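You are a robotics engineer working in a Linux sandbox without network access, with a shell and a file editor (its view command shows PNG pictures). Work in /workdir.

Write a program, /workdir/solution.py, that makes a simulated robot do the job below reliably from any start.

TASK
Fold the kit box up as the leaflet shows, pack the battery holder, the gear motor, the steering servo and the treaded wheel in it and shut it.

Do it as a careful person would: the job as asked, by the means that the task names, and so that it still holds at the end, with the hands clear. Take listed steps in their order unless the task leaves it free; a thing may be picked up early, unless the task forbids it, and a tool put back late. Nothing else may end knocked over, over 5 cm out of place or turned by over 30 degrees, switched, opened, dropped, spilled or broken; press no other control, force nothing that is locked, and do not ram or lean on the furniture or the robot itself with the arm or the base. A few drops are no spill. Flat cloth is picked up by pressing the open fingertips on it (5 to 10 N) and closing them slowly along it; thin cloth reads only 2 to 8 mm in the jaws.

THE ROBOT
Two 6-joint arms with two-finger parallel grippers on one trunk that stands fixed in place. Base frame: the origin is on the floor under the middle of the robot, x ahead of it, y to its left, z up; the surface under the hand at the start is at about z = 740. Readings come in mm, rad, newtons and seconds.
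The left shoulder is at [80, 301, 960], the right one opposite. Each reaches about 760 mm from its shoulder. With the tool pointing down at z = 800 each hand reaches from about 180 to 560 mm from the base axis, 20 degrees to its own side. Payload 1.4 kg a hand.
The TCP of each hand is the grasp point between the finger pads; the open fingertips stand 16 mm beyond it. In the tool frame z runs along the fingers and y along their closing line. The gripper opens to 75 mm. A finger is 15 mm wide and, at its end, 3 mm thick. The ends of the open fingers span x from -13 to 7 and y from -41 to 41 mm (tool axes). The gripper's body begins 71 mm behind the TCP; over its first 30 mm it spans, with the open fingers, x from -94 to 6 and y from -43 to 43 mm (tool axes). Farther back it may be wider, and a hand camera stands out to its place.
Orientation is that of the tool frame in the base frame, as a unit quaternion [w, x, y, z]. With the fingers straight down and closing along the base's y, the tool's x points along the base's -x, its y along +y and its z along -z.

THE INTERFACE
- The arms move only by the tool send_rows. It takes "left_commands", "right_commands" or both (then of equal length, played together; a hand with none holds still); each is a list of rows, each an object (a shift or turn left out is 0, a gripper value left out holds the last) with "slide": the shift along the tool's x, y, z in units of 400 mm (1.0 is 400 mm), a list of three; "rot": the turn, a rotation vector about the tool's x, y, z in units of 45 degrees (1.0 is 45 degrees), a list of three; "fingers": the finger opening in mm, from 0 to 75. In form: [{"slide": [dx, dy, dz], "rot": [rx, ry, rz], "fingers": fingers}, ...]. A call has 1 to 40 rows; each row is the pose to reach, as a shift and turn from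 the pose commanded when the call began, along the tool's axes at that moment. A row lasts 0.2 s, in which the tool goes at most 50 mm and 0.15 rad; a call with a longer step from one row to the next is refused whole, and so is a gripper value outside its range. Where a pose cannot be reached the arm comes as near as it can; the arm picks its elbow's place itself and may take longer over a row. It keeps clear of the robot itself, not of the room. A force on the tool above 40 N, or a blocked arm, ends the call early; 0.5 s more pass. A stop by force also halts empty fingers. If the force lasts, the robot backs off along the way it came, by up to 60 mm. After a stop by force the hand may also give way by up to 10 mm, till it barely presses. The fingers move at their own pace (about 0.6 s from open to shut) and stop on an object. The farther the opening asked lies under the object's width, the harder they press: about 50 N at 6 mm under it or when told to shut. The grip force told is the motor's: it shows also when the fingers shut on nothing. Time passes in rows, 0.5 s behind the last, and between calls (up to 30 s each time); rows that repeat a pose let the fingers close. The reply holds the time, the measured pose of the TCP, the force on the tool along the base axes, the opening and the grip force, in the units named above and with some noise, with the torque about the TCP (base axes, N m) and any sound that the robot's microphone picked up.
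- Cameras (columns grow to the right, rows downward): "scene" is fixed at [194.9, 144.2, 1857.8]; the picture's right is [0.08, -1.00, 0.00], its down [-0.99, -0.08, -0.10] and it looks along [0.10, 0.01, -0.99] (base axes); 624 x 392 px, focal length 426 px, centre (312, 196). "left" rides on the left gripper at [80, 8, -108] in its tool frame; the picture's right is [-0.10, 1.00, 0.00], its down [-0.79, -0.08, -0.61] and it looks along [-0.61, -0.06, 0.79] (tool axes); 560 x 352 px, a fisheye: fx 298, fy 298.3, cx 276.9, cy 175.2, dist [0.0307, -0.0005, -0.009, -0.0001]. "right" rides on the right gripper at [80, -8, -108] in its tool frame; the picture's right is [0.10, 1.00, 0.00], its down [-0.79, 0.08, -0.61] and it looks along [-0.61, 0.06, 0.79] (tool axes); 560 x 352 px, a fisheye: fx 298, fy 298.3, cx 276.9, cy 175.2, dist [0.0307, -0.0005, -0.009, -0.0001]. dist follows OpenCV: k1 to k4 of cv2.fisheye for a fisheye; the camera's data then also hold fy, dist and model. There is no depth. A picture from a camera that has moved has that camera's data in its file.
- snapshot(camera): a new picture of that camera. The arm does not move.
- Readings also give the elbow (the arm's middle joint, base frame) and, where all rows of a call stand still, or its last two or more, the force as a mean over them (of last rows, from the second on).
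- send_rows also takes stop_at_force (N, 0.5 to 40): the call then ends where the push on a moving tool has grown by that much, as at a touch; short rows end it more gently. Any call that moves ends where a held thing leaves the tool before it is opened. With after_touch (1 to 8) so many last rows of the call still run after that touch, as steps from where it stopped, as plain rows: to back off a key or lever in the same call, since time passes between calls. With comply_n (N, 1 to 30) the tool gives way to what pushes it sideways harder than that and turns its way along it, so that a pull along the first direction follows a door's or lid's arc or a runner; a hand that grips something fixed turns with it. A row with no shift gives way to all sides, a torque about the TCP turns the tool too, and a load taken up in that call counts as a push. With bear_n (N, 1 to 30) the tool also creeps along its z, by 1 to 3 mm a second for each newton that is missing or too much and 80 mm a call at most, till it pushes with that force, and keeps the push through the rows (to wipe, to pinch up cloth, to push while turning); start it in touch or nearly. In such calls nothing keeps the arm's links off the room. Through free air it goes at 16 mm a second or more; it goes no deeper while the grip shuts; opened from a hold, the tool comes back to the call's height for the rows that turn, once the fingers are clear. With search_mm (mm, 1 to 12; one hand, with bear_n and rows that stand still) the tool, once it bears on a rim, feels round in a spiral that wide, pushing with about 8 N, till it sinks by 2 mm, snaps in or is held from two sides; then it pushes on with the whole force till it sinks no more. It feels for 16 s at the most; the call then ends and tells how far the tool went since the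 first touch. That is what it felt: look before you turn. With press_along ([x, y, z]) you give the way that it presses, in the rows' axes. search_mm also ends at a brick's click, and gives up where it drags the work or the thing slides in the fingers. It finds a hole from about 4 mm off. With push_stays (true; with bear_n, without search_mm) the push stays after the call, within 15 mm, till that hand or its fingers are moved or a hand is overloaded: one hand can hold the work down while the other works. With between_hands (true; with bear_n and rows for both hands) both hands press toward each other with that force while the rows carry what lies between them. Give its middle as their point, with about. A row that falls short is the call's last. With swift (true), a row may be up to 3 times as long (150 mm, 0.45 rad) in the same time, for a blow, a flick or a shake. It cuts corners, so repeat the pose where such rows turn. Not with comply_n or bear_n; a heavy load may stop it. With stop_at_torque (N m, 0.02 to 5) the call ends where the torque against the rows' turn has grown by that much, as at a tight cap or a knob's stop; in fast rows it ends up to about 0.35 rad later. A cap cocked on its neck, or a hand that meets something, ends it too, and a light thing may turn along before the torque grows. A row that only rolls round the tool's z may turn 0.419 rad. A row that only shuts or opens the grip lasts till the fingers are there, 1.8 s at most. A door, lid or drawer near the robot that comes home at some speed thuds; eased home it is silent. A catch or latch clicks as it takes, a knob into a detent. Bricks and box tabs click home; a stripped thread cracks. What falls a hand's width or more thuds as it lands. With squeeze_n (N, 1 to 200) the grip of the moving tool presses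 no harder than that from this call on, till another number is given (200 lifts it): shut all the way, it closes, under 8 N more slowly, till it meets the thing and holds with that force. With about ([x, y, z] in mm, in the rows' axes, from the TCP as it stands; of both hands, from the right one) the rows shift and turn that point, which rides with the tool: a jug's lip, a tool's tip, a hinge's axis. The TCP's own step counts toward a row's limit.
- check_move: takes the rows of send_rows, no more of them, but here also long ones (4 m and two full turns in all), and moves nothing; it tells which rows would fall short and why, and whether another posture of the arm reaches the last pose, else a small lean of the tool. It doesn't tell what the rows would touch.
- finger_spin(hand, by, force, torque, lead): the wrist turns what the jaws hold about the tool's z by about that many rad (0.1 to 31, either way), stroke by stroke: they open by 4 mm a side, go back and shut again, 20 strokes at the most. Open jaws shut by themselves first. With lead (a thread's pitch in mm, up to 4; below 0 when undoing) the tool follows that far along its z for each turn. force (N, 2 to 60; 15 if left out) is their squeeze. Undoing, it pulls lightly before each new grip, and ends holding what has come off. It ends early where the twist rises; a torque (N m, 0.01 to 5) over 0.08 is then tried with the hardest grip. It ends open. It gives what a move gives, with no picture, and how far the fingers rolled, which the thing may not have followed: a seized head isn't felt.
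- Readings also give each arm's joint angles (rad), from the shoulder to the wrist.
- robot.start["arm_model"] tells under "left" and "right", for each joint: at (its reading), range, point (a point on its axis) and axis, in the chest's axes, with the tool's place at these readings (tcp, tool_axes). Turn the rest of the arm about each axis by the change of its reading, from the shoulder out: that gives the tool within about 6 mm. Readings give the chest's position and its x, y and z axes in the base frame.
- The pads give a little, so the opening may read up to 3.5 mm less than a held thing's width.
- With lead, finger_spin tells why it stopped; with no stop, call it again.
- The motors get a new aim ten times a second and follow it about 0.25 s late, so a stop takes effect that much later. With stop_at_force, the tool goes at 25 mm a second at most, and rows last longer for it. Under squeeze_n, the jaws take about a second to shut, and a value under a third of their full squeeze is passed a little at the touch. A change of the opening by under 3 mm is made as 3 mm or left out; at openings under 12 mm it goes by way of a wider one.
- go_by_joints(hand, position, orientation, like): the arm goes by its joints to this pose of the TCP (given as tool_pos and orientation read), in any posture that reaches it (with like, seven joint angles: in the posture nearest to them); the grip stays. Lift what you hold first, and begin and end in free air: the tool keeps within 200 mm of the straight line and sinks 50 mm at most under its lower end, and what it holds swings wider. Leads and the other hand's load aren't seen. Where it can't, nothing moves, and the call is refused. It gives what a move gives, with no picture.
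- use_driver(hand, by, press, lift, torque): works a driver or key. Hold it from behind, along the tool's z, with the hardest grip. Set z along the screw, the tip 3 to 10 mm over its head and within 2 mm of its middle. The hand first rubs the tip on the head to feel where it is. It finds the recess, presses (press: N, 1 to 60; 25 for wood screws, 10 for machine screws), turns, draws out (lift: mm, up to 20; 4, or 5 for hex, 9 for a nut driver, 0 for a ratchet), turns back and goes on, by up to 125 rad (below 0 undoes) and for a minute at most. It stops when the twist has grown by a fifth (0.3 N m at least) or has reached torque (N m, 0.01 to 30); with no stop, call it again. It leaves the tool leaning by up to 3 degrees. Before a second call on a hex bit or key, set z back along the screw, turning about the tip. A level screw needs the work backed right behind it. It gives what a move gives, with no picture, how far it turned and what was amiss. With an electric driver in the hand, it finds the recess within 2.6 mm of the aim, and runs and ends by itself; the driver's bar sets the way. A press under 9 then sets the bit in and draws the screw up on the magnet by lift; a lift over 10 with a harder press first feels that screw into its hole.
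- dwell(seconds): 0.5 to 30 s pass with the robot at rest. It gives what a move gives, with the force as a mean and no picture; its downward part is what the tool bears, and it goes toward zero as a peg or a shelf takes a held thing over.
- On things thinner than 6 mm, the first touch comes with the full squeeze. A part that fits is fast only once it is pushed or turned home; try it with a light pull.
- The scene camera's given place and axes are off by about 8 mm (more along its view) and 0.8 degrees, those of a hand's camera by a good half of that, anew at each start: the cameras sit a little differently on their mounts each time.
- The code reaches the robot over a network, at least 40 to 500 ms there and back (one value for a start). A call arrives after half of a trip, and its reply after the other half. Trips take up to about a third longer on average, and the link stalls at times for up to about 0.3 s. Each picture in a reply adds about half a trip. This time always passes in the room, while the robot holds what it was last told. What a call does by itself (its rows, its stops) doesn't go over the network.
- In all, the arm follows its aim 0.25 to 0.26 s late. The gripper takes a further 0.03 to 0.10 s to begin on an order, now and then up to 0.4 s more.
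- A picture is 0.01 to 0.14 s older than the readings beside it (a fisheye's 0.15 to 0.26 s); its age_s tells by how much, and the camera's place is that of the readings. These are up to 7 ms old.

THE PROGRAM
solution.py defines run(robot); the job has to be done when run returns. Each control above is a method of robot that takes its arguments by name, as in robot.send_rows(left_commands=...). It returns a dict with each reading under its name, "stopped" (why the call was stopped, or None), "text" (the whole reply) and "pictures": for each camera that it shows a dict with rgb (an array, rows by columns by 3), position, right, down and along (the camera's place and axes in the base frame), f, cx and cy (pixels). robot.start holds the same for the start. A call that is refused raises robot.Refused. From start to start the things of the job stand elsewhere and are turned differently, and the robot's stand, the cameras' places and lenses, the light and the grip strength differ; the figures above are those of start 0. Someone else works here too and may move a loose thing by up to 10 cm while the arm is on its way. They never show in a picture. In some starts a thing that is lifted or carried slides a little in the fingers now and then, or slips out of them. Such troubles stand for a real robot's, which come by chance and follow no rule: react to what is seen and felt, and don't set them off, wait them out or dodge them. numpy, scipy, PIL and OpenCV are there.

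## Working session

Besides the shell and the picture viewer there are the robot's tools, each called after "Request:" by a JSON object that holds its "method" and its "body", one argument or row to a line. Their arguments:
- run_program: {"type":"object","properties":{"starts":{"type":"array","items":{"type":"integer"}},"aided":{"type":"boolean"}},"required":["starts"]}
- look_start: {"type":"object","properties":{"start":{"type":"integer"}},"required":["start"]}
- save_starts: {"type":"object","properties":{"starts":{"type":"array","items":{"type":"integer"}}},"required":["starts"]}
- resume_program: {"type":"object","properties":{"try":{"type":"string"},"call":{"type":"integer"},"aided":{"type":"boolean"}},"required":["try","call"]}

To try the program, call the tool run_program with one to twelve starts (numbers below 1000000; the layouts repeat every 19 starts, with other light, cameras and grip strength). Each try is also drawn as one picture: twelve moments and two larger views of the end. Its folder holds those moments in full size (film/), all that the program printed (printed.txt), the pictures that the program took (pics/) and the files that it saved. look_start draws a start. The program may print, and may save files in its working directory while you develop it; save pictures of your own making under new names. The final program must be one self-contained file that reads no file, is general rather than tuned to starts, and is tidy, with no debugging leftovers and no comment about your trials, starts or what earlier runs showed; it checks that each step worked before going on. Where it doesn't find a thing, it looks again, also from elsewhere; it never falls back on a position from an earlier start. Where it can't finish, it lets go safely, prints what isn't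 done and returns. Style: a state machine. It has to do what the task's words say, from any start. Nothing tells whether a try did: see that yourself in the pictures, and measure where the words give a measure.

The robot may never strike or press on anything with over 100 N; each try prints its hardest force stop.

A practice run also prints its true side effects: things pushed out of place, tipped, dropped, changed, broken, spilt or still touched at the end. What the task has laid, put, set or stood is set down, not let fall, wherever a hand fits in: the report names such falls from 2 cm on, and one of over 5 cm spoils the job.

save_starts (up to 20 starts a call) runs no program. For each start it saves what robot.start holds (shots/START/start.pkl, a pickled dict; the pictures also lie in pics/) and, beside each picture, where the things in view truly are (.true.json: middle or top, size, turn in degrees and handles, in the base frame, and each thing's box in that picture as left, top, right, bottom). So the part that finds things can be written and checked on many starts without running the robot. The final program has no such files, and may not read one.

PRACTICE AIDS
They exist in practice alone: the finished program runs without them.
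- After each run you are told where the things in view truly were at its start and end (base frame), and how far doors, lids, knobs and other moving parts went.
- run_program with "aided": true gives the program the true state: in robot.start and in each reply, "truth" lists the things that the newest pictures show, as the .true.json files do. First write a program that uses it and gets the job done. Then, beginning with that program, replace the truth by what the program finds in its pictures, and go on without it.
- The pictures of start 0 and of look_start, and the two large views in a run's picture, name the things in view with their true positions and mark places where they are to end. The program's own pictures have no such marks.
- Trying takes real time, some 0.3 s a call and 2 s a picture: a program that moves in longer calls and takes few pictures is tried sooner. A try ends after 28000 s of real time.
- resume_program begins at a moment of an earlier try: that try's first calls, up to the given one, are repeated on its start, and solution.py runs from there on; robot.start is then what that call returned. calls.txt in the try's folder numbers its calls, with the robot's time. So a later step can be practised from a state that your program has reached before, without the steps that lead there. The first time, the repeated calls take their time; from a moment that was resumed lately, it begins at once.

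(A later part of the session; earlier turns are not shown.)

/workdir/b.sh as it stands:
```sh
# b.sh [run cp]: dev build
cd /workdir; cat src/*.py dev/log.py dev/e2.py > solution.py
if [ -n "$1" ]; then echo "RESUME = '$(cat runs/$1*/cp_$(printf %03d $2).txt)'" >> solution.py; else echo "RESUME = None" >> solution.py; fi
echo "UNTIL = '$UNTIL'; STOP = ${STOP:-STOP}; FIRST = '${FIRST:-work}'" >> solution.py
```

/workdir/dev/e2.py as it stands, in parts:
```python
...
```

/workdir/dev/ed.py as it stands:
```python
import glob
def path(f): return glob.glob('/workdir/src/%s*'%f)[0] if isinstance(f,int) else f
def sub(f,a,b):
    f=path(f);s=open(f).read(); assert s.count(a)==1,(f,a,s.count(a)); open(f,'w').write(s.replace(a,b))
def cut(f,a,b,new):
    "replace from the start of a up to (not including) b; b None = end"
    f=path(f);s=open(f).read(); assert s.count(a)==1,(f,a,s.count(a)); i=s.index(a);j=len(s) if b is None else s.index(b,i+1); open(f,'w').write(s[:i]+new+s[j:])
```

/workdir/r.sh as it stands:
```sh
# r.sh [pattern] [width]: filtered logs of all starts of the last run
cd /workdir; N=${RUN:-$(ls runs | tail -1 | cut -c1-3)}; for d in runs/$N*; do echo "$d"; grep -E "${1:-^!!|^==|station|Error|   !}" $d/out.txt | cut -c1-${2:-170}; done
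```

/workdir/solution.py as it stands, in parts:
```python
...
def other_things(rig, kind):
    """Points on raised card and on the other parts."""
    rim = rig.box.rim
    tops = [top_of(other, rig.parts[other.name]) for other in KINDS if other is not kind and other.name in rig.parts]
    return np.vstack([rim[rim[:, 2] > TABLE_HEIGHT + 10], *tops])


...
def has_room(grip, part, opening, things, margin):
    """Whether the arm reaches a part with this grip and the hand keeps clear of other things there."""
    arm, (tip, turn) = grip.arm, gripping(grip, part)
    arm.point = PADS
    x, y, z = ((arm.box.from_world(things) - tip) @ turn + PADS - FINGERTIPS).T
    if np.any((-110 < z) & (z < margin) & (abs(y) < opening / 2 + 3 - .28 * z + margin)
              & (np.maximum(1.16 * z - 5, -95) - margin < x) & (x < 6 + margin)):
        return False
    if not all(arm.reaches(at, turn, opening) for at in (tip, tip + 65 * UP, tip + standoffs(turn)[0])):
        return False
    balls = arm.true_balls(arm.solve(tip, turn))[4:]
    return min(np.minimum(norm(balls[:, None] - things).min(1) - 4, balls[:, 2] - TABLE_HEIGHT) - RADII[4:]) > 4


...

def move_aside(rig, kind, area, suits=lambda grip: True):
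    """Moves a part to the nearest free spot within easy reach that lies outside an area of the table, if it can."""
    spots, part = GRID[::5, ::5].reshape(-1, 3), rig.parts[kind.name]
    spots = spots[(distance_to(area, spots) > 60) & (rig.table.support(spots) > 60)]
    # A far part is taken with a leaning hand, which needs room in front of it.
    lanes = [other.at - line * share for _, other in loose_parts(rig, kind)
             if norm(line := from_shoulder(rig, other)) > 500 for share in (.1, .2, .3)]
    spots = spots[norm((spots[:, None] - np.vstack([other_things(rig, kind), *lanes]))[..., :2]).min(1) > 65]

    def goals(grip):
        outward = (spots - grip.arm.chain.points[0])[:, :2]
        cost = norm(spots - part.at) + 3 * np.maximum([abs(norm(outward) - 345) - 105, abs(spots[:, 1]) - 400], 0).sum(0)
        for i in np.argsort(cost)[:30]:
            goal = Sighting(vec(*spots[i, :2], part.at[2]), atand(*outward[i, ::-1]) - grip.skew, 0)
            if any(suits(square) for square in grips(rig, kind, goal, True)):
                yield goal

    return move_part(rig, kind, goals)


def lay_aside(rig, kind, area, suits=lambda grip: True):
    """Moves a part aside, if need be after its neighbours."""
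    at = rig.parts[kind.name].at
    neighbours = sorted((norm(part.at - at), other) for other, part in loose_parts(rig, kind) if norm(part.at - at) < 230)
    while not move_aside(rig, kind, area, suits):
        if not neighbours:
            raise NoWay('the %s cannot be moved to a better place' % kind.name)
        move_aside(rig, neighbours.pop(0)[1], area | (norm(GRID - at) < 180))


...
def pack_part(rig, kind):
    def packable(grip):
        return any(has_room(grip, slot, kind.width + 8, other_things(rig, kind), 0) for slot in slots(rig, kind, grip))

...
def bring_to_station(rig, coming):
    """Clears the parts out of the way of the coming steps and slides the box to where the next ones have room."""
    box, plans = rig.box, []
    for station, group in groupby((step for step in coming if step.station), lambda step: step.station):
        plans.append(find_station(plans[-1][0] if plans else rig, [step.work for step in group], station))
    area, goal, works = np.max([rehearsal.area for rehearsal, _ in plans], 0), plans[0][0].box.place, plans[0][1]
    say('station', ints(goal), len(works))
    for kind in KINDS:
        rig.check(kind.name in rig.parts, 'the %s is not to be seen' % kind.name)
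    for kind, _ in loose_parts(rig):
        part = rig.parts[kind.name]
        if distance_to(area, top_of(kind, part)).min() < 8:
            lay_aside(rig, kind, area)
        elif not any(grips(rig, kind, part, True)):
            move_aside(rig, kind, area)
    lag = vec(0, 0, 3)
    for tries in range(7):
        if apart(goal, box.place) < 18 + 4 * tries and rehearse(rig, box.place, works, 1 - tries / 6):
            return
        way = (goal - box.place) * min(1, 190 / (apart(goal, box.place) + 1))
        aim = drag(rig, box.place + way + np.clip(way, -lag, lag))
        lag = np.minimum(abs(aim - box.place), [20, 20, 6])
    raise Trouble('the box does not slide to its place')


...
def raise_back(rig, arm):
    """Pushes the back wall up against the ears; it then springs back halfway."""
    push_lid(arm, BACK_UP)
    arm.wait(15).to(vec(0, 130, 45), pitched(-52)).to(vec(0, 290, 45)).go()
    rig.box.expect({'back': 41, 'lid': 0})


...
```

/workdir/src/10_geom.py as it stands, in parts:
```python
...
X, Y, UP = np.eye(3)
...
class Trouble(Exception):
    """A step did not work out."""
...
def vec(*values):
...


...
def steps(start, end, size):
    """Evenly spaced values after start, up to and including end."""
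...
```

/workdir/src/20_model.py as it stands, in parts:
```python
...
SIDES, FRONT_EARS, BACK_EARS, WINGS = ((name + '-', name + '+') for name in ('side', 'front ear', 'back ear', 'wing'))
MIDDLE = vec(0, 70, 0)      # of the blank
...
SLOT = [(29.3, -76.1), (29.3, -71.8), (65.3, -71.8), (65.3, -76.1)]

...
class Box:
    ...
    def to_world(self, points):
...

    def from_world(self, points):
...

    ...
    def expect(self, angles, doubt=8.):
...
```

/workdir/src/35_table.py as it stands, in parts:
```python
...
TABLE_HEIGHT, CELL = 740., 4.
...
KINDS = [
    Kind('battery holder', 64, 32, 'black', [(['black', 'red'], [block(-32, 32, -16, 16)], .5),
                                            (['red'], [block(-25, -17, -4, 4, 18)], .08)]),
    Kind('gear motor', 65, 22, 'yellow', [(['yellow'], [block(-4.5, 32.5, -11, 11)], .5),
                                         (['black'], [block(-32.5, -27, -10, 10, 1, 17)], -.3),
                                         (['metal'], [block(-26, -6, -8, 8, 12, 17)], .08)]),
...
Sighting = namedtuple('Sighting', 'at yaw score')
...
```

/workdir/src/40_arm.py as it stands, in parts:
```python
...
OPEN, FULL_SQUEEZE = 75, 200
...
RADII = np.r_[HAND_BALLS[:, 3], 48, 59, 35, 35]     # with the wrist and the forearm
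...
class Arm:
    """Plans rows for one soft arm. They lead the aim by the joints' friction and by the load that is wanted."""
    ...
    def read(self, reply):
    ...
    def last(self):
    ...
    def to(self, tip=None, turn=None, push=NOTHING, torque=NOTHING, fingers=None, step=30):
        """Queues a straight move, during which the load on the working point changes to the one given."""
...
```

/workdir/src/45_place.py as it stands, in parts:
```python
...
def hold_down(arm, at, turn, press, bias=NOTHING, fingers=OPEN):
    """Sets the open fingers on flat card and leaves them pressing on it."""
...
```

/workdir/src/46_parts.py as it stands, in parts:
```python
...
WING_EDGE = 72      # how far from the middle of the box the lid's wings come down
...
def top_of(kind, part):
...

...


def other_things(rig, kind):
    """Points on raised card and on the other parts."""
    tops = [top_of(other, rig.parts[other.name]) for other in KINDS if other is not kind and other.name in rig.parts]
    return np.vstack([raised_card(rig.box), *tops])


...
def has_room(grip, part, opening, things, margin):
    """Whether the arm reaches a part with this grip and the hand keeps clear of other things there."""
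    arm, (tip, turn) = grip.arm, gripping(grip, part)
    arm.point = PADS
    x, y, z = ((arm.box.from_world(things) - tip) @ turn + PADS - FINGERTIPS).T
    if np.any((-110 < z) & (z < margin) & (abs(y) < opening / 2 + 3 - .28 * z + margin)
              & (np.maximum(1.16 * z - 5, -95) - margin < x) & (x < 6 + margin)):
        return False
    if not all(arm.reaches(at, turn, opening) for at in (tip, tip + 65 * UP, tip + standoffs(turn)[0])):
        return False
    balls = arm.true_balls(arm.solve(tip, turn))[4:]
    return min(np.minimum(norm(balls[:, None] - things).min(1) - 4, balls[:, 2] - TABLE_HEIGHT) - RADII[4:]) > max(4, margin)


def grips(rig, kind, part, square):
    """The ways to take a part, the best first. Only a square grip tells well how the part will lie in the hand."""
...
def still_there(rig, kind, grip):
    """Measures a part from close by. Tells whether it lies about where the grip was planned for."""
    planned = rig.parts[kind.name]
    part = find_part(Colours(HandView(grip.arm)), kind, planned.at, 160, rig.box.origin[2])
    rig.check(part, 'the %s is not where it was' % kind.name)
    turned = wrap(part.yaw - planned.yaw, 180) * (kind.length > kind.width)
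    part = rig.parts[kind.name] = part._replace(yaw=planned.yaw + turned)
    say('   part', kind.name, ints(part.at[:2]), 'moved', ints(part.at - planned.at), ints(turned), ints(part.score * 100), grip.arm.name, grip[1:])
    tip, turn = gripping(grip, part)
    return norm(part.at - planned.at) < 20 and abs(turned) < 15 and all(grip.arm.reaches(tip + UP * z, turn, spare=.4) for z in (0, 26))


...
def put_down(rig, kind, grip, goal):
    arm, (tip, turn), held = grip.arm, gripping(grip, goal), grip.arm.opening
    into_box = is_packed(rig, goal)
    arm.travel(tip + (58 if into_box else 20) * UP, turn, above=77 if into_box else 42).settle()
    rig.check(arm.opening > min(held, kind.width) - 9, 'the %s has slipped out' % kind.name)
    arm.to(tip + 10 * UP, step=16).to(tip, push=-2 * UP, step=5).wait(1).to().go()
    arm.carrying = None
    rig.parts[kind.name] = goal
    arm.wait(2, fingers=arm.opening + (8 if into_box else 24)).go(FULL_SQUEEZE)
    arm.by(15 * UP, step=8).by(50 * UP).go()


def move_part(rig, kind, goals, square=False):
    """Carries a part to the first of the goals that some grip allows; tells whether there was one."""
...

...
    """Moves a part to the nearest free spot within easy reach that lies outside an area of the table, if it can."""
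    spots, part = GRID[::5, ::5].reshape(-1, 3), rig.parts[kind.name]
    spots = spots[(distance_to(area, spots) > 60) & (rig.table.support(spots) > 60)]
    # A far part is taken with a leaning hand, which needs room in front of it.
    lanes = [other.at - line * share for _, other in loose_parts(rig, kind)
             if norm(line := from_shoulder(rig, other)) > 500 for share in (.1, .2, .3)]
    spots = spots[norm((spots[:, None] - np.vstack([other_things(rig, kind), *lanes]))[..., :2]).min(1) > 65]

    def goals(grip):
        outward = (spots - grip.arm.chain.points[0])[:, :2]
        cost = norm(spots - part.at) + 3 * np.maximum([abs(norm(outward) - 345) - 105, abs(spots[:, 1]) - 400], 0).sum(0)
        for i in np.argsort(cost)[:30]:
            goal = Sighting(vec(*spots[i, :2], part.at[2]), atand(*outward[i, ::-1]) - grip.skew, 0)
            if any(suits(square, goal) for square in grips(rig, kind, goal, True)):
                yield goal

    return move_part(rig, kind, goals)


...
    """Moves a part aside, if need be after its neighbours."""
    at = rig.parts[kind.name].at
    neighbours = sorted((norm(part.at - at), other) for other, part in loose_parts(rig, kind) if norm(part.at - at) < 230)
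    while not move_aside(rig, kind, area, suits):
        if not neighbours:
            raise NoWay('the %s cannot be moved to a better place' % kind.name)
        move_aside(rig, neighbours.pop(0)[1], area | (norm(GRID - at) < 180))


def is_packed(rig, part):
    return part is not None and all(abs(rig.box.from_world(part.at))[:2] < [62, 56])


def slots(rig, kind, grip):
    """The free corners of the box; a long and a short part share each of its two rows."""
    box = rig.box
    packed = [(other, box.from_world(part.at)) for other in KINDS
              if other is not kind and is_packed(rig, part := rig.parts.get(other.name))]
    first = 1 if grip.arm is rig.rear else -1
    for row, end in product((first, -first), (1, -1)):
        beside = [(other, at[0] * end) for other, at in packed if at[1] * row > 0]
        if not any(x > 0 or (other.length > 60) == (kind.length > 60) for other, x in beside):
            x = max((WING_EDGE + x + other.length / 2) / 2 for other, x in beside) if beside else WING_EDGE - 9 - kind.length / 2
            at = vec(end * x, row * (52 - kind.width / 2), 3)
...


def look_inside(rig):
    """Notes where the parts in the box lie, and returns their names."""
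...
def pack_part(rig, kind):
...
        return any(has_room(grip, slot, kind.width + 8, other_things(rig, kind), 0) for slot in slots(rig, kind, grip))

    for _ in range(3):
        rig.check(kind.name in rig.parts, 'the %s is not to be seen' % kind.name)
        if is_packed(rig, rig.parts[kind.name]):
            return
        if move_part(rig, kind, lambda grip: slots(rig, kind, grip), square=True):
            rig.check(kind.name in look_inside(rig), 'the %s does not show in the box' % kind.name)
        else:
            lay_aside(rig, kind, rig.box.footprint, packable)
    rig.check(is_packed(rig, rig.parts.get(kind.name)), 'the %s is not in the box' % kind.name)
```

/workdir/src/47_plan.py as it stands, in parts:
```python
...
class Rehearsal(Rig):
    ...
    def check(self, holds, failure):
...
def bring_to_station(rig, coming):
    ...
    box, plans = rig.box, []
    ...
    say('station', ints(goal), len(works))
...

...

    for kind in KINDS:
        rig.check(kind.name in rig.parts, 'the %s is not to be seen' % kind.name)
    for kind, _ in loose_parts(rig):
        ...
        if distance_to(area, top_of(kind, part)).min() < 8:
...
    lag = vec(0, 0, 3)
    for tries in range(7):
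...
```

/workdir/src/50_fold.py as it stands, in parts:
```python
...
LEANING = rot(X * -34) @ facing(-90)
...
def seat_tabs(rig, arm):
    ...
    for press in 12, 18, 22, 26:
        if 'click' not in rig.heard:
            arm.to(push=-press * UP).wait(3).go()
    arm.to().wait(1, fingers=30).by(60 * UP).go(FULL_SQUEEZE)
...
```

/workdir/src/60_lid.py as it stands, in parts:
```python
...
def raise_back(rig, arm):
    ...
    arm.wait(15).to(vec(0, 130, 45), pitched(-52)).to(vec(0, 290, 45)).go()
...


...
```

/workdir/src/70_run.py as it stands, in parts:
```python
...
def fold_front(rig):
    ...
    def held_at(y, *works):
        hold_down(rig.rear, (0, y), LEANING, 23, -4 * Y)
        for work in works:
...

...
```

```bash
cd /workdir; python3 - <<'E'
exec(open('dev/ed.py').read())
sub(46,'''def other_things(rig, kind):
    """Points on raised card and on the other parts."""
    rim = rig.box.rim
''','''def raised_card(box):
    return box.rim[box.rim[:, 2] > TABLE_HEIGHT + 10]


def other_things(rig, kind):
    """Points on raised card and on the other parts."""
''')
sub(46,"np.vstack([rim[rim[:, 2] > TABLE_HEIGHT + 10], *tops])","np.vstack([raised_card(rig.box), *tops])")
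sub(46,"- RADII[4:]) > 4\n","- RADII[4:]) > max(4, margin)\n")
sub(46,"def move_aside(rig, kind, area, suits=lambda grip: True):","def move_aside(rig, kind, area, suits=lambda grip, part: True):")
sub(46,"any(suits(square) for square","any(suits(square, goal) for square")
sub(46,"def lay_aside(rig, kind, area, suits=lambda grip: True):","def lay_aside(rig, kind, area, suits):")
sub(46,"    def packable(grip):","    def packable(grip, _):")
sub(47,'''    for kind in KINDS:
        rig.check(kind.name in''','''    opened = plans[-1][0].box
    opened.expect(AJAR)

    def clear_of_lid(grip, part):
        return has_room(grip, part, OPEN, raised_card(opened), 15)

    for kind in KINDS:
        rig.check(kind.name in''')
sub(47,'''            lay_aside(rig, kind, area)
        elif not any(grips(rig, kind, part, True)):
            move_aside(rig, kind, area)
''','''            lay_aside(rig, kind, area, clear_of_lid)
        elif not any(clear_of_lid(grip, part) for grip in grips(rig, kind, part, True)):
            move_aside(rig, kind, area, clear_of_lid)
''')
sub(20,"MIDDLE = vec(0, 70, 0)      # of the blank\n","MIDDLE = vec(0, 70, 0)      # of the blank\nAJAR = {'back': 41, 'lid': 0}      # the lid while the box is packed\n")
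sub(60,"rig.box.expect({'back': 41, 'lid': 0})","rig.box.expect(AJAR)")
E
awk '/== CP.*fold_front /{p=1}/== CP.*fold_back_ears/{p=0}p' runs/106_start67/out.txt | grep -v "park\|take_stock\|rise\|lift_off\|hold_down" | sed -n '/roll_front/,$p' | cut -c1-150
```

```text
#209 r roll_front -25,-104,43 e1,0,-1 r0,0,0 F0,0,-0 o75 
L210 r roll_front 195/0.85/-176 d1,2,1 r0,0,0 boxerr-4,3,0 fe- 88~3(97) fe+ 89~3(94) inner 18~5(12) front 41~2(39) top 48~4(52)
*211 r follow -25,-59,61 e-2,5,2 r1,1,-0 F-2,5,2 o75 front=87
*212 r follow -25,-67,51 e-2,3,3 r0,1,-0 F2,1,-0 o49 fe+=96 inner=15
*213 r follow -25,-66,42 e0,5,2 r1,0,-0 F-2,1,-1 o42 front=91 inner=25 top=68
*214 r follow -25,-68,32 e1,4,2 r1,0,0 F0,1,-3 o36 box=385,-184,741,4,0 fe+=94 fe-=94 inner=31 s+=89 s-=89 top=88
*215 r follow -25,-72,18 e1,2,2 r0,0,-0 F1,1,-5 o27/1 fe+=90 fe-=90 inner=57 top=96
*216 r roll_front -25,-74,19 e1,-4,1 r-1,0,-0 F-3,1,-0 o8/60 inner=116 top=63
#217 r seat_tabs -25,-74,19 e1,-4,1 r-1,0,-0 F-2,-1,1 o9/16 
#218 r seat_tabs -25,-74,19 e1,-5,-1 r-1,0,-0 F-3,1,-9 o9/16 
*219 r seat_tabs -25,-74,19 e0,-5,-2 r-1,0,-0 F-3,0,-14 o9/16 inner=110 top=70
*220 r seat_tabs -25,-74,19 e0,-5,-3 r-1,0,-0 F-2,0,-16 o9/17 inner=106 top=74
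*221 r seat_tabs -25,-74,19 e0,-5,-4 r-1,0,-0 F0,0,-18 o9/17 inner=102 top=78
#222 r seat_tabs -25,-74,79 e0,-1,0 r0,0,-0 F-1,-1,1 o30 
!! TROUBLE fold_front the tabs do not click home ['fold_front', 'held_at', 'seat_tabs', 'check'] 
#223 r <lambda> -25,-74,79 e0,-1,0 r0,0,-0 F0,0,0 o30 
#226 l <lambda> 0,32,3 e-1,-4,6 r-1,0,0 F4,-5,-3 o75 
station 384,-183,4 2
== CP 250 fold_front sag 0,0,1,-2,0,-1 0,0,1,-1,-1,1
#253 pin l e0,-1,3 cmd-q 0,12,4,-11,-3,-3 > -1,6,5,-8,-4,-3 cmd-aim 0,3,4,-5,-3,-3 elbow 73,73
#255 r roll_front -25,-74,62 e-1,0,1 r0,0,0 F0,0,-1 o74 
L256 r roll_front 157/0.92/-133 d1,-4,1 r0,-1,0 boxerr-3,3,1 inner 31~2(101) top 63~2(78)
#257 r follow -25,-59,61 e0,4,7 r2,1,-1 F-1,6,-2 o75/1 
#258 r follow -25,-67,51 e-1,2,3 r0,1,0 F0,2,-1 o48/1 
*259 r follow -25,-66,42 e0,2,-4 r1,0,-0 F1,2,-0 o42/1 inner=101
#260 r follow -25,-68,32 e0,2,-2 r0,0,-0 F-1,1,-0 o35/1 
#261 r follow -25,-72,18 e-1,0,-1 r0,0,0 F3,2,-2 o28/1 
   ! send_rows ['heard: click, click']
*262 r roll_front -25,-73,19 e-1,-6,-2 r-2,0,0 F-3,1,1 o8/60 inner=108 top=73
#263 r seat_tabs -25,-73,19 e-1,-6,-2 r-2,0,-0 F-2,1,2 o9/16 
#264 r seat_tabs -25,-73,79 e0,0,0 r0,0,0 F-3,1,2 o30 
#267 r inspect -15,-45,150 e0,0,-0 r0,0,0 F-1,0,0 o75 
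L268 r inspect 230/0.85/-157 d1,0,0 r0,0,0 boxerr-3,3,1 inner 99~2(106) top 81~2(73)
station 383,-182,5 1
```

```bash
cd /workdir; for d in runs/10[1256]_start*; do grep -o "heard:.*" $d/out.txt | tr '\n' ' '; echo; done | sort | uniq -c; for s in 56 72; do grep -B6 -A7 "TROUBLE" runs/106_start$s/out.txt | cut -c1-170; echo; done; grep -B9 -A2 "TROUBLE fold_front" runs/106_start62/out.txt | cut -c1-170
```

```text
      4 
     30 heard: click, click'] 
*38 l put_down 22,385,34 e-5,1,-4 r0,1,0 F0,0,-1 o48/30 servo=419,433,770,50,1
*39 l put_down 22,385,34 e0,-1,-1 r0,0,0 F1,0,2 o48/30 servo=423,435,772,50,1
   ! send_rows ['stopped in row 5 (left hand): the held thing left the tool
#41 pin l e-6,1,-4 cmd-q 3,7,-4,-10,-1,4 > 3,7,-4,-10,-1,4 cmd-aim 2,7,1,-4,0,5 elbow 134,134
#42 pin r e0,-1,1 cmd-q 1,-2,-6,3,1,2 > 1,-2,-6,3,1,2 cmd-aim 1,-2,-7,3,2,2 elbow 111,111
*42 l put_down 16,386,10 e0,0,0 r0,0,0 F0,0,1 o33/29 servo=404,428,750,22,0
!! TROUBLE fold_sides a move was cut short ['bring_to_station', 'move_aside', 'move_part', 'put_down'] 
#43 r <lambda> -352,-301,230 e1,-1,0 r0,0,-0 F-1,1,-0 o75 
#44 r rise -352,-301,230 e1,-1,-0 r0,0,-0 F-1,0,-0 o75 
#45 l <lambda> 16,386,10 e0,0,-0 r0,0,0 F1,0,0 o33/30 
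*46 l set_back 178,225,14 e-1,0,1 r0,0,0 F1,0,-2 o33/30 servo=607,307,750,62,1
#47 l rise 180,226,7 e1,-1,-0 r0,-1,0 F-1,0,-2 o49 
#48 l rise 180,226,26 e-5,2,-10 r0,1,0 F-5,2,2 o49 
#49 l rise 180,226,46 e-1,0,-5 r0,0,0 F-1,0,1 o49 

#53 l pick_up -42,442,10 e-1,0,0 r0,0,-0 F0,1,-1 o46 
*54 l pick_up -42,442,10 e-2,0,-2 r0,0,-0 F0,0,-1 o21/27 motor=383,347,750,143,1
   ! send_rows ['stopped in row 4 (left hand): the held thing left the tool
#56 pin l e21,-25,13 cmd-q -91,13,28,-31,-1,316 > -92,13,28,-31,-1,316 cmd-aim -2,5,2,-3,-2,1 elbow 109,109
#57 pin r e0,-1,2 cmd-q 0,-2,4,0,-1,3 > -1,-2,5,0,-1,3 cmd-aim -2,-7,3,0,-1,2 elbow 108,108
*57 l put_down -48,451,43 e0,0,0 r0,0,0 F0,0,0 o0/25 motor=387,315,751,-162,90
!! TROUBLE fold_sides a move was cut short ['bring_to_station', 'lay_aside', 'move_aside', 'move_part'] 
#58 r <lambda> -185,-223,232 e0,0,0 r0,0,-0 F1,0,1 o73 
#59 r rise -185,-223,232 e0,0,0 r0,0,-0 F0,0,-0 o73 
#60 l <lambda> -48,451,43 e1,0,0 r0,0,0 F-1,0,1 o0/25 
#61 l rise -50,452,36 e0,0,0 r0,0,-0 F1,0,1 o16 
#62 l rise -50,452,55 e1,0,-0 r0,0,0 F0,0,2 o16 
#63 l rise -50,452,75 e2,0,0 r0,0,0 F1,1,1 o16 
#64 l rise -50,452,95 e1,0,-1 r0,0,0 F0,-1,2 o16 

*248 l follow -25,-59,61 e-2,3,2 r1,1,-1 F-2,5,1 o75 front=86
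*249 l follow -25,-67,51 e-1,3,3 r0,1,-0 F2,1,-1 o48 front=88
*250 l follow -25,-66,42 e1,4,1 r1,0,-0 F-1,2,-2 o42 fe+=98 front=91 inner=24 s+=86 top=69
*251 l follow -25,-68,32 e1,4,2 r1,0,-0 F2,2,-4 o34 fe+=94 fe-=94 inner=29 s+=90 s-=90 top=92
*252 l follow -25,-72,18 e1,2,2 r1,0,-0 F2,1,-6 o27/2 inner=54 top=98
   ! send_rows ['stopped in row 3 (right hand): the force on the tool passed its limit at 40 N 
#254 pin l e2,-2,5 cmd-q -23,-11,27,-33,-51,-30 > -21,-11,28,-35,-46,-27 cmd-aim -3,-5,4,-3,-6,-3 elbow 116,116
#255 pin r e-3,0,5 cmd-q 10,98,48,72,37,-0 > 11,98,47,74,37,-1 cmd-aim 10,92,44,87,30,4 elbow 80,80
*255 l roll_front -23,-75,24 e0,0,0 r0,0,0 F0,1,-3 o9/59 box=379,173,743,-179,1 fe+=90 fe-=90 inner=116 top=64
!! TROUBLE fold_front a move was cut short ['fold_front', 'held_at', 'roll_front', 'go'] 
#256 l <lambda> -23,-75,24 e0,1,0 r0,0,-0 F1,1,-2 o8/59 
*257 l rise -23,-75,24 e-1,1,0 r0,0,-0 F0,-1,-1 o25/1 box=379,177,741,-179,0 front=88 inner=90
```

```bash
cd /workdir; sed -n 150,335p src/40_arm.py
```

```text
    @staticmethod
    def off_plate(balls):
        return (norm(np.maximum([balls[:, 0] - PLATE_FRONT, abs(balls[:, 2] - PLATE_HEIGHT) - 20], 0).T) - RADII).min()

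    def balls(self, q, fingers=0):
        p, R, joints, _ = self.chain.forward(q)
        forearm = [joints[3] + (joints[2] - joints[3]) * share for share in (0, .25, .5)]
        return np.vstack([p + (HAND_BALLS[:, :3] + BALL_SPREAD * fingers) @ R.T, joints[4], *forearm])

    def true_balls(self, q, fingers=0):
        return self.balls(q + self.joint_error, fingers) + self.shift

    def room(self, q, fingers):
        return (self.rig.table.room(self.true_balls(q, fingers)) - RADII).min()

    def clearance(self, row):
        """Room between this arm and the rest of the robot, as aimed and as commanded, or the things round the table."""
        gaps, other = [self.room(row.aim, row.fingers) - 4 * self.rig.caution], self.other.last
        for q, other_q in (row.aim, other.aim), (row.command, other.command):
            mine, theirs = self.balls(q, row.fingers), self.other.balls(other_q, other.fingers)
            gaps += [(norm(mine[:, None] - theirs) - RADII[:, None] - RADII).min(), self.off_plate(mine)]
        return min(gaps)

    def add(self, aim, load, fingers):
        """Queues the command that should bring the joints to these readings under this load."""
        last = self.last
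        p, R = self.chain.forward(aim)[:2]
        lag = np.clip(last.lag + (aim - last.aim) * 4 / FRICTION_LAG, -1, 1)
        give = load @ self.chain.jacobian(aim, p + R @ (self.point * [1, self.box.mirror, 1])) / STIFFNESS
        command = np.clip(aim + lag * self.friction + self.sag + give, *(self.chain.limits + [.01, -.01]).T)
        row = Row(aim, lag, command, load, fingers)
        room = self.clearance(row)
        if room < 2 * self.rig.caution - 2 and room < self.clearance(last):
            raise NoWay('the %s arm would meet something' % self.name)
        if self.rig.caution and np.degrees(aim[2]) < (35 if norm(load[:3]) > 14 else 15) + 5 * self.rig.caution:
            raise NoWay('the %s arm would be stretched too far' % self.name)
        self.rows += self.bridge(last.command, row)

    def bridge(self, command, row):
        """As many rows as it takes to get from a command to a row. A stretched arm goes slowly, or it would swing."""
        (p0, R0), (p1, R1) = self.chain.forward(command)[:2], self.chain.forward(row.command)[:2]
        elbow = np.maximum([command[2], row.command[2]], .45)
        count = int(max(norm(p1 - p0) / 45, norm(unrot(R1 @ R0.T)) / 7.7, np.ptp(elbow ** -2) * 2.5)) + 1
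        return [row._replace(command=command + (row.command - command) * (i + 1) / count) for i in range(count)]

    def to(self, tip=None, turn=None, push=NOTHING, torque=NOTHING, fingers=None, step=30):
        """Queues a straight move, during which the load on the working point changes to the one given."""
        first = self.last
        tip0, turn0 = self.pose(first.aim)
        shift = NOTHING if tip is None else tip - tip0
        swing = NOTHING if turn is None else unrot(turn @ turn0.T)
        load = np.r_[self.box.axes @ push, self.box.axes @ torque * self.box.mirror] - first.load
        spread = 0 if fingers is None else fingers - first.fingers
        count = max(norm(shift) / step, norm(shift) / 42 + norm(swing) / 6.3 + norm(load / [4, 4, 8, 1e3, 1e3, 1e3]))
        count = max(1, int(np.ceil(count - 1e-3)))
        for share in np.arange(1, count + 1) / count:
            aim = self.solve(tip0 + shift * share, rot(swing * share) @ turn0, self.last.aim)
            self.add(aim, first.load + load * share, first.fingers + spread * share)
        return self

    def by(self, shift, **how):
        return self.to(self.aim + shift, **how)

    def touch_down(self, height):
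        """Queues a gentle landing from this height, which also finds a surface that lies a little lower."""
        return self.by(-height * UP, step=4).to(push=-1.5 * UP).to(push=-3 * UP).to(push=-5 * UP).wait(1)

    def wait(self, rows, fingers=None):
        self.rows += [self.last if fingers is None else self.last._replace(fingers=fingers)] * rows
        return self

    def encode(self, rows):
        (p0, R0), poses = self.commanded, [self.chain.forward(row.command)[:2] for row in rows]
        return [dict(slide=(R0.T @ (p - p0) / 400).tolist(), rot=(unrot(R0.T @ R) / 45).tolist(),
                     fingers=float(np.clip(row.fingers, 0, OPEN))) for row, (p, R) in zip(rows, poses)]

    def go(self, squeeze=None):
        self.squeeze = squeeze or self.squeeze
        self.rig.play()
        return self

    def sweep(self, goal, fingers):
        """Queues a move by the joints, which has to keep the hand and its load clear of the table and the box."""
        start, card = self.last.aim, self.box.rim
        for share in steps(0, 1, min(1, 32 / (norm(self.balls(goal) - self.balls(start)).max() + 1))):
            q = start + (goal - start) * share
            balls = self.true_balls(q, fingers)
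            gaps = [norm(balls[:, None] - card).min(1) - RADII, balls[:, 2] - RADII - self.box.origin[2] - 20]
            if self.carrying:
                gaps.append(balls[:2, 2].mean() - 9 - card[norm((card - balls[:2].mean(0))[:, :2]) < 48, 2])
            if np.concatenate(gaps).min() < 12:
                raise NoWay('the %s hand would brush the box' % self.name)
            self.add(q, np.zeros(6), fingers)

    def over(self, tip, turn, height):
        """A place at a height over another, drawn in toward the shoulder as far as the arm's reach demands."""
        inward, rise = (self.box.from_world(self.chain.points[0]) - tip) * [1, 1, 0], max(0, height - tip[2])
        for slope in 0, .25, .5, .9:
            with suppress(NoWay):
                self.solve(place := tip + (UP + inward / norm(inward) * slope) * rise, turn)
                return place
        raise NoWay('the %s hand cannot rise there' % self.name)

    def travel(self, tip, turn, fingers=None, above=70):
        """Queues the way to a pose: up, across and down, as low as is free."""
        fingers = self.last.fingers if fingers is None else fingers
        start, kept = self.pose(self.last.aim), list(self.rows)
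        for height in range(above, 280, 35):
            try:
                if start[0][2] < height:
                    self.to(self.over(*start, height))
                self.sweep(self.solve(self.over(tip, turn, height), turn), fingers)
                return self.to(tip)
            except NoWay as why:
                DEV.setdefault('whys', []).append((height, str(why)))
                self.rows = list(kept)
        raise NoWay('the %s arm finds no way to a pose' % self.name)

    def anchor(self):
        """Takes the fingers to be at their aim: under load the joint readings drift though the fingertips stay."""
        (p, R), (p1, R1) = self.world_pose(self.q), self.world_pose(self.sent.aim)
        self.shift, self.twist = self.shift + p1 - p, R1 @ R.T @ self.twist
        self.sent = self.sent._replace(aim=self.q)

    def follow(self, way, marks, size, within=5., tries=3):
        """Follows way(value) = (place, axes, push, opening); at each mark it mends the push till the hand is there."""
        extra = NOTHING
        for first, mark in zip(marks, marks[1:]):
            for values in [steps(first, mark, size)] + [[mark]] * (tries - 1):
                for tip, turn, push, fingers in map(way, values):
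                    self.to(tip, turn, push + extra, fingers=fingers)
                self.go()
                p, R = self.chain.forward(self.q)[:2]
                J = self.box.axes.T @ self.chain.jacobian(self.q, p + R @ self.point)[:3]
                extra = extra + 1.3 * np.linalg.solve(J / STIFFNESS @ J.T + 2 * np.eye(3), self.aim - self.tip)
                extra = np.clip(extra, -8, 8)
                if norm(self.aim - self.tip) < within:
                    break
            if norm(self.aim - self.tip) > within + 10:
                raise Trouble('the %s hand is held up' % self.name)
        return self

    def arrive(self):
        """Plays the queue, which ends in free air, and learns from the miss how the joints sag and stick."""
        if self.rows:
            self.wait(1).go()
            if abs(self.sent.aim - self.q).max() > .015:
                self.wait(4).go()
            if abs(self.sent.aim - self.q).max() > .015 or abs(self.sag).max() > .008:
                self.pin(self.commanded)
            miss = np.clip(self.sent.aim - self.q, -.01, .01) * (abs(self.sent.lag) > .9)
            self.sag = np.clip(self.sag + miss * .25, -.015, .015)
            self.friction = np.clip(self.friction + miss * self.sent.lag * .25, 0, .02)
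        return self

    def settle(self, within=1.8):
        """Arrives, and goes again while the hand is off to one side."""
        for _ in range(3):
            goal = self.arrive().sent
            if norm((self.tip - self.aim)[:2]) < within:
                break
            self.sent = goal._replace(aim=self.q)
            self.add(goal.aim, goal.load, goal.fingers)
        return self

    def creep(self, tip, way):
        """Closes in on a place in ever shorter moves that all go one way, so that no joint has to turn back."""
        self.to(tip - 4 * way, step=6).wait(1).go()
        for _ in range(4):
            if (gap := (tip - self.tip) @ way) > .5:
                self.by(way * min(.8 * gap, 4)).wait(1).go()
        return self


class HandView(View):
    """A new picture from a hand, with both arms masked."""

    def __init__(self, arm):
        arm.arrive().assume(arm.errors)
        super().__init__(arm.rig.robot.snapshot(camera=arm.name)['pictures'][arm.name])
        self.arm, self.q, (self.p, self.R), other = arm, arm.q, arm.mount, arm.other
        if arm.opening > OPEN - 2 and len(arm.mount_fits) < 9:
            fix = fit_mount(self, OPEN)
            arm.mount_fits += [] if fix is None else [fix]
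        for body in hand_bodies(arm.opening):
            self.from_tool(NOTHING, np.eye(3)).hide(body)
```

```bash
cd /workdir; python3 - <<'E'
exec(open('dev/ed.py').read())
sub(40,'''        start, card = self.last.aim, self.box.rim
        for share in steps(0, 1, min(1, 32 / (''','''        start, card, pace = self.last.aim, self.box.rim, 18 if self.carrying else 32
        for share in steps(0, 1, min(1, pace / (''')
sub(46,'''    arm.to(tip + 10 * UP, step=16)''','''    if not into_box:
        arm.carrying = tip, turn
    arm.to(tip + 10 * UP, step=16)''')
sub(46,"kind, planned.at, 160, rig.box.origin[2])","kind, planned.at, 160, rig.box.origin[2] + 3 * is_packed(rig, planned))")
sub(46,'''def slots(rig''','''def is_stowed(rig, kind):
    """Whether a part lies in a corner of the box, clear of the other corners and of where the wings come down."""
    top = rig.box.from_world(top_of(kind, rig.parts[kind.name]))[:, :2]
    return all(abs(top).max(0) < [WING_EDGE, 68]) and all((top * np.sign(top.mean(0))).min(0) > [-15, -5])


def slots(rig''')
cut(46,'''        if is_packed(rig, rig.parts[kind.name]):
            return
''','''    rig.check(is_packed(rig, rig.parts.get''','''        if is_stowed(rig, kind):
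            return
        if move_part(rig, kind, lambda grip: slots(rig, kind, grip), square=True):
            rig.check(kind.name in look_inside(rig), 'the %s does not show in the box' % kind.name)
        elif not is_packed(rig, rig.parts[kind.name]):
            lay_aside(rig, kind, rig.box.footprint, packable)
''')
sub(46,"[:2] < [62, 56])","[:2] < [78, 72])")
sub(50,"        if 'click' not in rig.heard:\n","        if press < 20 or 'click' not in rig.heard:\n")
sub(70,"hold_down(rig.rear, (0, y), LEANING, 23, -4 * Y)","hold_down(rig.rear, (0, y), LEANING, 22, -4 * Y)")
E
grep "== CP" runs/106_start64/out.txt | cut -c1-30 | tail -2
cat > dev/h1.py <<'E'
_sl, ONCE = slots, {}
def slots(rig, kind, grip):
    if kind.name in ('gear motor',) and not is_packed(rig, rig.parts[kind.name]):
        for s in _sl(rig, kind, grip): yield Sighting(rig.box.to_world(vec(-15, 22, 3)), s.yaw + 35, 0)
    else: yield from _sl(rig, kind, grip)
_fo = Arm.follow
def fo(self, way, marks, *a):
    if marks == [1, 2, 2.5] and not ONCE.get(1) and type(self.rig) is Rig: ONCE[1] = 1; raise Trouble('test')
    return _fo(self, way, marks, *a)
Arm.follow = fo
E
```

```text
== CP 318 pack sag 0,0,1,-1,1,
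== CP 381 shut sag -1,1,-2,2,0
```

```bash
cd /workdir; STOP=4 sh b.sh 106_start64 318; cat dev/h1.py >> solution.py
```

```text
(no output)
```

Request:
{"method": "resume_program", "body": {
  "try": "106_start64",
  "call": 318,
  "aided": true
}}

```text
start 64: the program ran to its end; ended at 1255 s after 177 calls; force stops 0; side effects: none; picture: runs/107_start64/film.png
truly, at the start (base frame, mm): kit box middle [386.0, -74.0, 741.0], turned 17.0 degrees; battery holder middle [578.0, -62.0, 749.0], turned -168.0 degrees; kit box inside top [386.0, -72.0, 743.0], turned 17.0 degrees; gear motor middle [306.0, 424.0, 749.0], turned 121.0 degrees; steering servo middle [638.0, 294.0, 749.0], turned -3.0 degrees; treaded wheel middle [590.0, -221.0, 749.0], turned 167.0 degrees; kit box right lid wing middle [423.0, 156.0, 741.0], turned to 0.0 degrees (shut 90.0, open 0.0); kit box lid flap middle [300.0, 216.0, 741.0], turned to 0.0 degrees (shut 90.0, open 0.0); kit box lid middle [328.0, 124.0, 741.0], turned to 0.0 degrees (shut 90.0, open 0.0); kit box right back ear middle [462.0, 59.0, 741.0], turned to 0.0 degrees (shut 90.0, open 0.0); kit box left side middle [280.0, -105.0, 741.0], turned to 0.0 degrees (shut 90.0, open 0.0); kit box left back ear middle [251.0, -4.0, 741.0], turned to 0.0 degrees (shut 90.0, open 0.0); kit box back wall middle [356.0, 28.0, 741.0], turned to -0.0 degrees (shut 90.0, open 0.0); kit box left lid wing middle [230.0, 98.0, 741.0], turned to 0.0 degrees (shut 90.0, open 0.0); kit box left front ear middle [311.0, -208.0, 741.0], turned to -0.0 degrees (shut 90.0, open 0.0); kit box front wall middle [417.0, -175.0, 741.0], turned to -0.0 degrees (shut 90.0, open 0.0)
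truly, at the end (base frame, mm): kit box middle [394.0, -106.0, 741.0], turned 3.0 degrees; battery holder middle [421.0, -143.0, 752.0], turned -177.0 degrees; kit box inside top [394.0, -104.0, 743.0], turned 3.0 degrees; gear motor middle [416.0, -65.0, 752.0], turned -178.0 degrees; steering servo middle [349.0, -66.0, 752.0], turned 3.0 degrees; treaded wheel middle [351.0, -138.0, 752.0], turned 162.0 degrees; kit box wall top middle [398.0, -184.0, 790.0], turned to 79.6 degrees (shut 90.0, open 0.0); kit box front wall middle [398.0, -187.0, 766.0], turned to 89.5 degrees (shut 90.0, open 0.0); kit box inner wall middle [398.0, -180.0, 767.0], turned to 99.4 degrees (shut 90.0, open 0.0); kit box left side middle [307.0, -110.0, 766.0], turned to 89.3 degrees (shut 90.0, open 0.0); kit box left lid wing middle [311.0, -29.0, 854.0], turned to 100.0 degrees (shut 90.0, open 0.0); kit box lid flap middle [390.0, -33.0, 944.0], turned to 31.3 degrees (shut 90.0, open 0.0); kit box lid middle [388.0, -7.0, 854.0], turned to 48.6 degrees (shut 90.0, open 0.0); kit box left back ear middle [330.0, -31.0, 766.0], turned to 90.9 degrees (shut 90.0, open 0.0); kit box right side middle [480.0, -101.0, 766.0], turned to 89.4 degrees (shut 90.0, open 0.0); kit box right lid wing middle [468.0, -21.0, 854.0], turned to 100.7 degrees (shut 90.0, open 0.0)
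truly, parts that move: kit box right lid wing turns from 90 (shut) to 0 (open) degrees: 0 at the start, 0 to 172 on the way, 100.7 at the end; kit box lid flap turns from 90 (shut) to 0 (open) degrees: 0 at the start, 0 to 108.3 on the way, 31.3 at the end; kit box lid turns from 90 (shut) to 0 (open) degrees: 0 at the start, -0.5 to 86.7 on the way, 48.6 at the end; kit box right back ear turns from 90 (shut) to 0 (open) degrees: 0 at the start, -57.7 to 162.6 on the way, 91.4 at the end; kit box left side turns from 90 (shut) to 0 (open) degrees: 0 at the start, 0 to 155.1 on the way, 89.3 at the end; kit box left back ear turns from 90 (shut) to 0 (open) degrees: 0 at the start, -51.1 to 164.4 on the way, 90.9 at the end; kit box back wall turns from 90 (shut) to 0 (open) degrees: -0 at the start, -5 to 90.6 on the way, 51.1 at the end; kit box left lid wing turns from 90 (shut) to 0 (open) degrees: 0 at the start, 0 to 172 on the way, 100 at the end
```

```bash
cd /workdir; sh r.sh "^!!|Error|inside|part gear|== END" 190
```

```text
runs/107_start64
   inside
   inside holder 26,-38,96
   part gear motor 305,422 moved 3,4,-0 -2 104 left (0, 12)
   part gear motor 306,419 moved 1,-3,0 -0 99 left (0, 12)
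   inside holder 26,-38,96 motor -15,28,120
   part gear motor 376,-78 moved 0,2,0 0 115 right (0, 12)
   part gear motor 376,-77 moved 0,1,0 0 115 right (0, 12)
   inside holder 26,-39,97 motor 26,41,120
   inside holder 25,-38,96 motor 26,41,124 servo -41,40,59
   inside holder 25,-39,96 motor 25,40,122 servo -41,40,59 wheel -44,-29,117
!! TROUBLE shut test ['shut', 'tuck_flap', 'fo'] 
!! TROUBLE shut the left hand is held up ['shut', 'lower_lid', 'push_lid', 'fo'] 
!! TROUBLE shut the left arm finds no way to a pose ['shut', 'travel'] 
!! TROUBLE shut the right arm finds no way to a pose ['shut', 'lower_lid', 'travel'] 
```

```bash
cd /workdir; sed -n '/TROUBLE shut test/,$p' runs/107_start64/out.txt | grep -v "^#.*park\|^#.*rise\|^#.*lambda" | sed 's/ be[-+] [0-9~()]*//g; s/ fe[-+] [0-9~()]*//g; s/ top [0-9~()]*//g' | cut -c1-170 | head -48; sed -n 1,64p src/60_lid.py
```

```text
!! TROUBLE shut test ['shut', 'tuck_flap', 'fo'] 
*414 r rise 4,-62,94 e0,0,0 r0,0,-0 F1,0,-0 o52 flap=71 lid=75
*421 l park -113,433,230 e-1,0,-0 r0,0,0 F0,1,0 o75 box=393,-101,741,4,0 flap=68 wheel=350,-132,752,162,0
*422 r park -153,-205,230 e-1,0,1 r0,0,0 F-1,0,-1 o75 be-=91 flap=45 lid=42
*423 l park -124,244,230 e3,-2,-2 r0,0,0 F1,-2,0 o75 back=47
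L438 r take_stock 286/0.90/-164 d58,-13,2 r1,-1,21 boxerr13,-9,-0 flap 83~3(45) back 51~2(47) lid 37~3(42)
L438 l take_stock 338/0.93/-200 d4,-5,1 r0,-1,1 boxerr10,-7,-0 flap 83~3(45)
L438 r take_stock 265/1.00/-184 d6,-4,1 r0,-1,0 boxerr7,-5,-0 flap 83~3(45)
L438 l take_stock 328/0.99/-268 d2,1,2 r0,-1,1 boxerr6,-6,-0 flap 83~3(45)
L438 r take_stock 237/0.87/-84 d0,-1,-1 r0,-1,0 boxerr6,-5,-0 flap 83~3(45)
L438 l take_stock 229/0.92/-170 d1,2,3 r-1,-1,0 boxerr6,-6,-0 flap 83~3(45)
L438 r take_stock 140/1.00/8 d1,0,2 r0,-1,0 boxerr6,-6,-0 flap 83~3(45)
== CP 438 shut sag -1,0,-1,-1,-1,0 -2,0,-2,1,0,-3
*439 l push_lid 0,71,136 e0,1,1 r0,0,-0 F3,-1,1 o0/43 back=61 lid=49
#439 r push_lid 0,-83,33 e-1,-1,-3 r0,0,0 F-4,2,2 o0/45 
*440 l follow 0,56,96 e3,-11,21 r-4,-1,-0 F1,-3,-5 o40/1 back=71 box=394,-104,741,3,0 holder=422,-141,752,-177,0 lid=58 motor=416,-63,752,-177,0 servo=350,-63,752,3,0 whe
#441 l follow 0,56,96 e3,-10,16 r-3,0,-0 F2,-3,-5 o40/1 
*442 l follow 0,56,96 e2,-4,7 r-1,0,0 F2,-4,-8 o40/2 back=74 w-=101
*443 l follow 0,58,57 e-7,16,-19 r4,1,0 F-2,1,-7 o75 back=89 box=389,-97,741,4,0 flap=42 holder=418,-134,752,-176,0 lid=87 motor=410,-56,752,-176,0 servo=344,-58,752,4,0 
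#444 l follow 0,58,57 e-7,14,-18 r3,1,0 F2,-1,-4 o75 
*445 l follow 0,58,57 e-2,5,-14 r1,0,0 F0,-2,-0 o75 back=90 box=393,-102,741,3,0 flap=44 holder=420,-140,752,-177,0 lid=80 motor=415,-62,752,-178,0 servo=348,-62,752,3,0 
!! TROUBLE shut the left hand is held up ['shut', 'lower_lid', 'push_lid', 'fo'] 
*447 r rise 0,-83,33 e-1,-3,-4 r-1,0,-0 F-2,2,2 o16 flap=42
*448 r rise 0,-83,53 e-1,-3,-8 r-1,0,-0 F-3,2,2 o16 flap=38 lid=75
*449 r rise 0,-83,73 e0,-4,-8 r-1,0,-0 F-1,2,3 o16 flap=30 lid=71
*450 r rise 0,-83,93 e1,-4,-7 r-1,0,-0 F-2,2,3 o16 box=393,-104,741,3,0 flap=11 holder=421,-142,752,-177,0 lid=68 motor=416,-64,752,-177,0 servo=349,-65,752,3,0 wheel=351
*451 l <lambda> 0,58,57 e-1,3,-4 r0,1,-0 F0,0,-1 o75 flap=17
*453 l rise 0,58,77 e0,4,-4 r1,0,0 F-2,1,2 o75 back=82 flap=31 lid=62
*454 l rise 0,58,97 e0,4,-3 r0,0,0 F0,-1,1 o75 back=76 box=394,-106,741,3,0 lid=58 w+=101
*455 l park -120,436,230 e0,-1,1 r0,0,-0 F-1,1,-1 o75 lid=49
*459 l park -72,242,245 e0,0,-0 r0,0,0 F-1,1,-1 o75 back=51
L472 r take_stock 225/0.86/-98 d19,-3,-2 r1,0,-22 boxerr-8,0,90 flap 83~3(31) back 89~2(51) lid 44~12(49)
L472 r take_stock 336/0.88/-149 d3,20,6 r-1,1,-1 boxerr3,4,91 front 95~2(90) flap 89~2(31) lid 45~2(49)
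L472 l take_stock 151/0.50/-48 d0,-2,-0 r-1,0,-1 boxerr2,4,91 front 95~2(90) flap 89~2(31) back 95~2(51)
L472 r take_stock 187/0.80/165 d-8,21,5 r-1,0,-1 boxerr24,-4,89 s- 93~2(89) s+ 95~2(89) front 97~2(90) flap 89~2(31) back 95~2(51) lid 88~2(49)
L472 l take_stock 132/0.32/113 d0,0,0 r0,0,0 boxerr24,-4,89 s- 93~2(89) s+ 96~2(89) front 98~2(90) flap 89~2(31) back 96~2(51) lid 36~2(49)
== CP 472 shut sag 0,0,-1,1,0,-1 -2,1,-4,3,0,-3
!! TROUBLE shut the left arm finds no way to a pose ['shut', 'travel'] 
L492 l take_stock 231/0.66/-28 d43,-31,0 r0,0,-8 boxerr-4,-8,90 s- 93~2(89) s+ 96~2(89) front 97~2(90) flap 89~2(31) back 127~3(51) lid -4~4(49)
L492 r take_stock 195/0.77/12 d2,-5,-6 r1,0,0 boxerr-7,-9,90 s+ 96~2(89) front 95~2(90) flap 89~2(31) back 87~2(51) lid -0~2(49)
L492 l take_stock 207/0.56/-47 d-320,488,-1 r2,1,53 boxerr60,205,37 s+ 96~2(89) front 95~2(90) flap 89~2(31) back 85~2(51) lid 58~2(49)
L492 r take_stock 115/0.34/255 d0,0,0 r0,0,0 boxerr60,205,37 s+ 96~2(89) front 95~2(90) flap 89~2(31) back 82~2(51) lid 57~2(49)
L492 r take_stock 24/0.12/236 d0,0,0 r0,0,0 boxerr60,205,37 s+ 96~2(89) front 95~2(90) flap 89~2(31) back 84~2(51) lid 35~2(49)
L492 r take_stock 192/0.49/91 d0,0,0 r0,0,0 boxerr60,205,37 s+ 96~2(89) front 95~2(90) flap 89~2(31) back 74~2(51) lid 83~2(49)
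L492 l take_stock 27/0.11/361 d0,0,0 r0,0,0 boxerr60,205,37 s+ 96~2(89) front 95~2(90) flap 89~2(31) back 85~2(51) lid 88~2(49)
L492 l take_stock 63/0.17/294 d0,0,0 r0,0,0 boxerr60,205,37 s+ 96~2(89) front 95~2(90) flap 89~2(31) back 87~2(51) lid 60~2(49)
== CP 492 shut sag 1,0,-2,1,1,-1 -1,-1,-2,2,0,-3
!! TROUBLE shut the right arm finds no way to a pose ['shut', 'lower_lid', 'travel'] 
# ---------------------------------------------------------------- the lid

def ray(angle):
    return vec(0, cosd(angle), sind(angle))


def pitched(tilt):
    """Tool axes with the hand leaning toward the box's front by this angle."""
    return rot(X * tilt) @ DOWN


def on_lid(back, lid, along=153.):
    """A point on the lid's middle line; along is measured from its hinge."""
    return vec(0, 81.6, 1.5) + ray(back) * 47.9 + ray(back + lid) * along


def between(table, stage):
    return [np.interp(stage, range(len(table)), column) for column in zip(*table)]


def hold_floor(arm):
    hold_down(arm, (0, 0), pitched(30), 25, -2 * Y, fingers=0)


# The angles of the back wall, the lid and the flap, and the pull along the lid.
LID_LIFT = [(0, 0, 75, 0), (12, 14, 64, 2), (42, 14, 24, 6), (68, 2, 10, 3), (14, 0, 76, 0)]


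def lift_lid(rig, arm):
    """Pulls the lid up by its flap, so that the back wall's crease gives and the lid stays off the table."""
    arm.point = FINGERTIPS

    def hand(stage):
        back, lid, flap, pull = between(LID_LIFT, stage)
        return on_lid(back, lid) + ray(back + lid + flap) * 13, pitched(back + lid + flap - 90), ray(back + lid + 15) * pull, 0

    tip, turn = hand(0)[:2]
    arm.travel(tip + vec(0, 20, 45), turn, fingers=50)
    rig.look(arm)
    hold_floor(arm.other)
    arm.to(tip + 10 * Y).to(tip, fingers=12, step=4).wait(2, fingers=0).go()
    arm.follow(hand, range(len(LID_LIFT)), .15, 8, 2)
    arm.wait(2, fingers=40).by(45 * UP).go()
    rig.box.expect({'back': 16, 'lid': -2, 'flap': 45})


# The angles of the back wall and the lid, the leading fingertip's place along the lid, the tilt, push and opening.
UNDER_LID = [(0, 5, 135, -52, 0, 0), (15, 45, 128, -48, 1, 0), (35, 40, 105, -48, 1, 0)]
BACK_UP = UNDER_LID + [(45, 35, 50, -50, 2, 0), (60, 28, 10, -50, 3, 0), (91, 28, 4, -45, 5, 0)]
LID_OVER = UNDER_LID + [(84, 18, 90, -40, 2, 0), (86, 45, 75, -32, 2.5, 40), (87, 70, 66, -30, 2.5, OPEN)]


def push_lid(arm, path, marks=(0, 3, 5)):
    """Gets under the lid's end and pushes the lid from behind."""
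    arm.point = FINGERTIPS

    def hand(stage):
        back, lid, along, tilt, push, opening = between(path, stage)
        finger = on_lid(back, lid, along) + ray(back + lid - 90) * 2
        return finger + ray(tilt) * (opening / 2 + 2), pitched(tilt), ray(back + lid + 75) * push, opening

    tip, turn = hand(marks[0])[:2]
    arm.travel(tip + 75 * Y, turn, fingers=0, above=120).to(tip).go()
    arm.follow(hand, marks, .15, 3)
```

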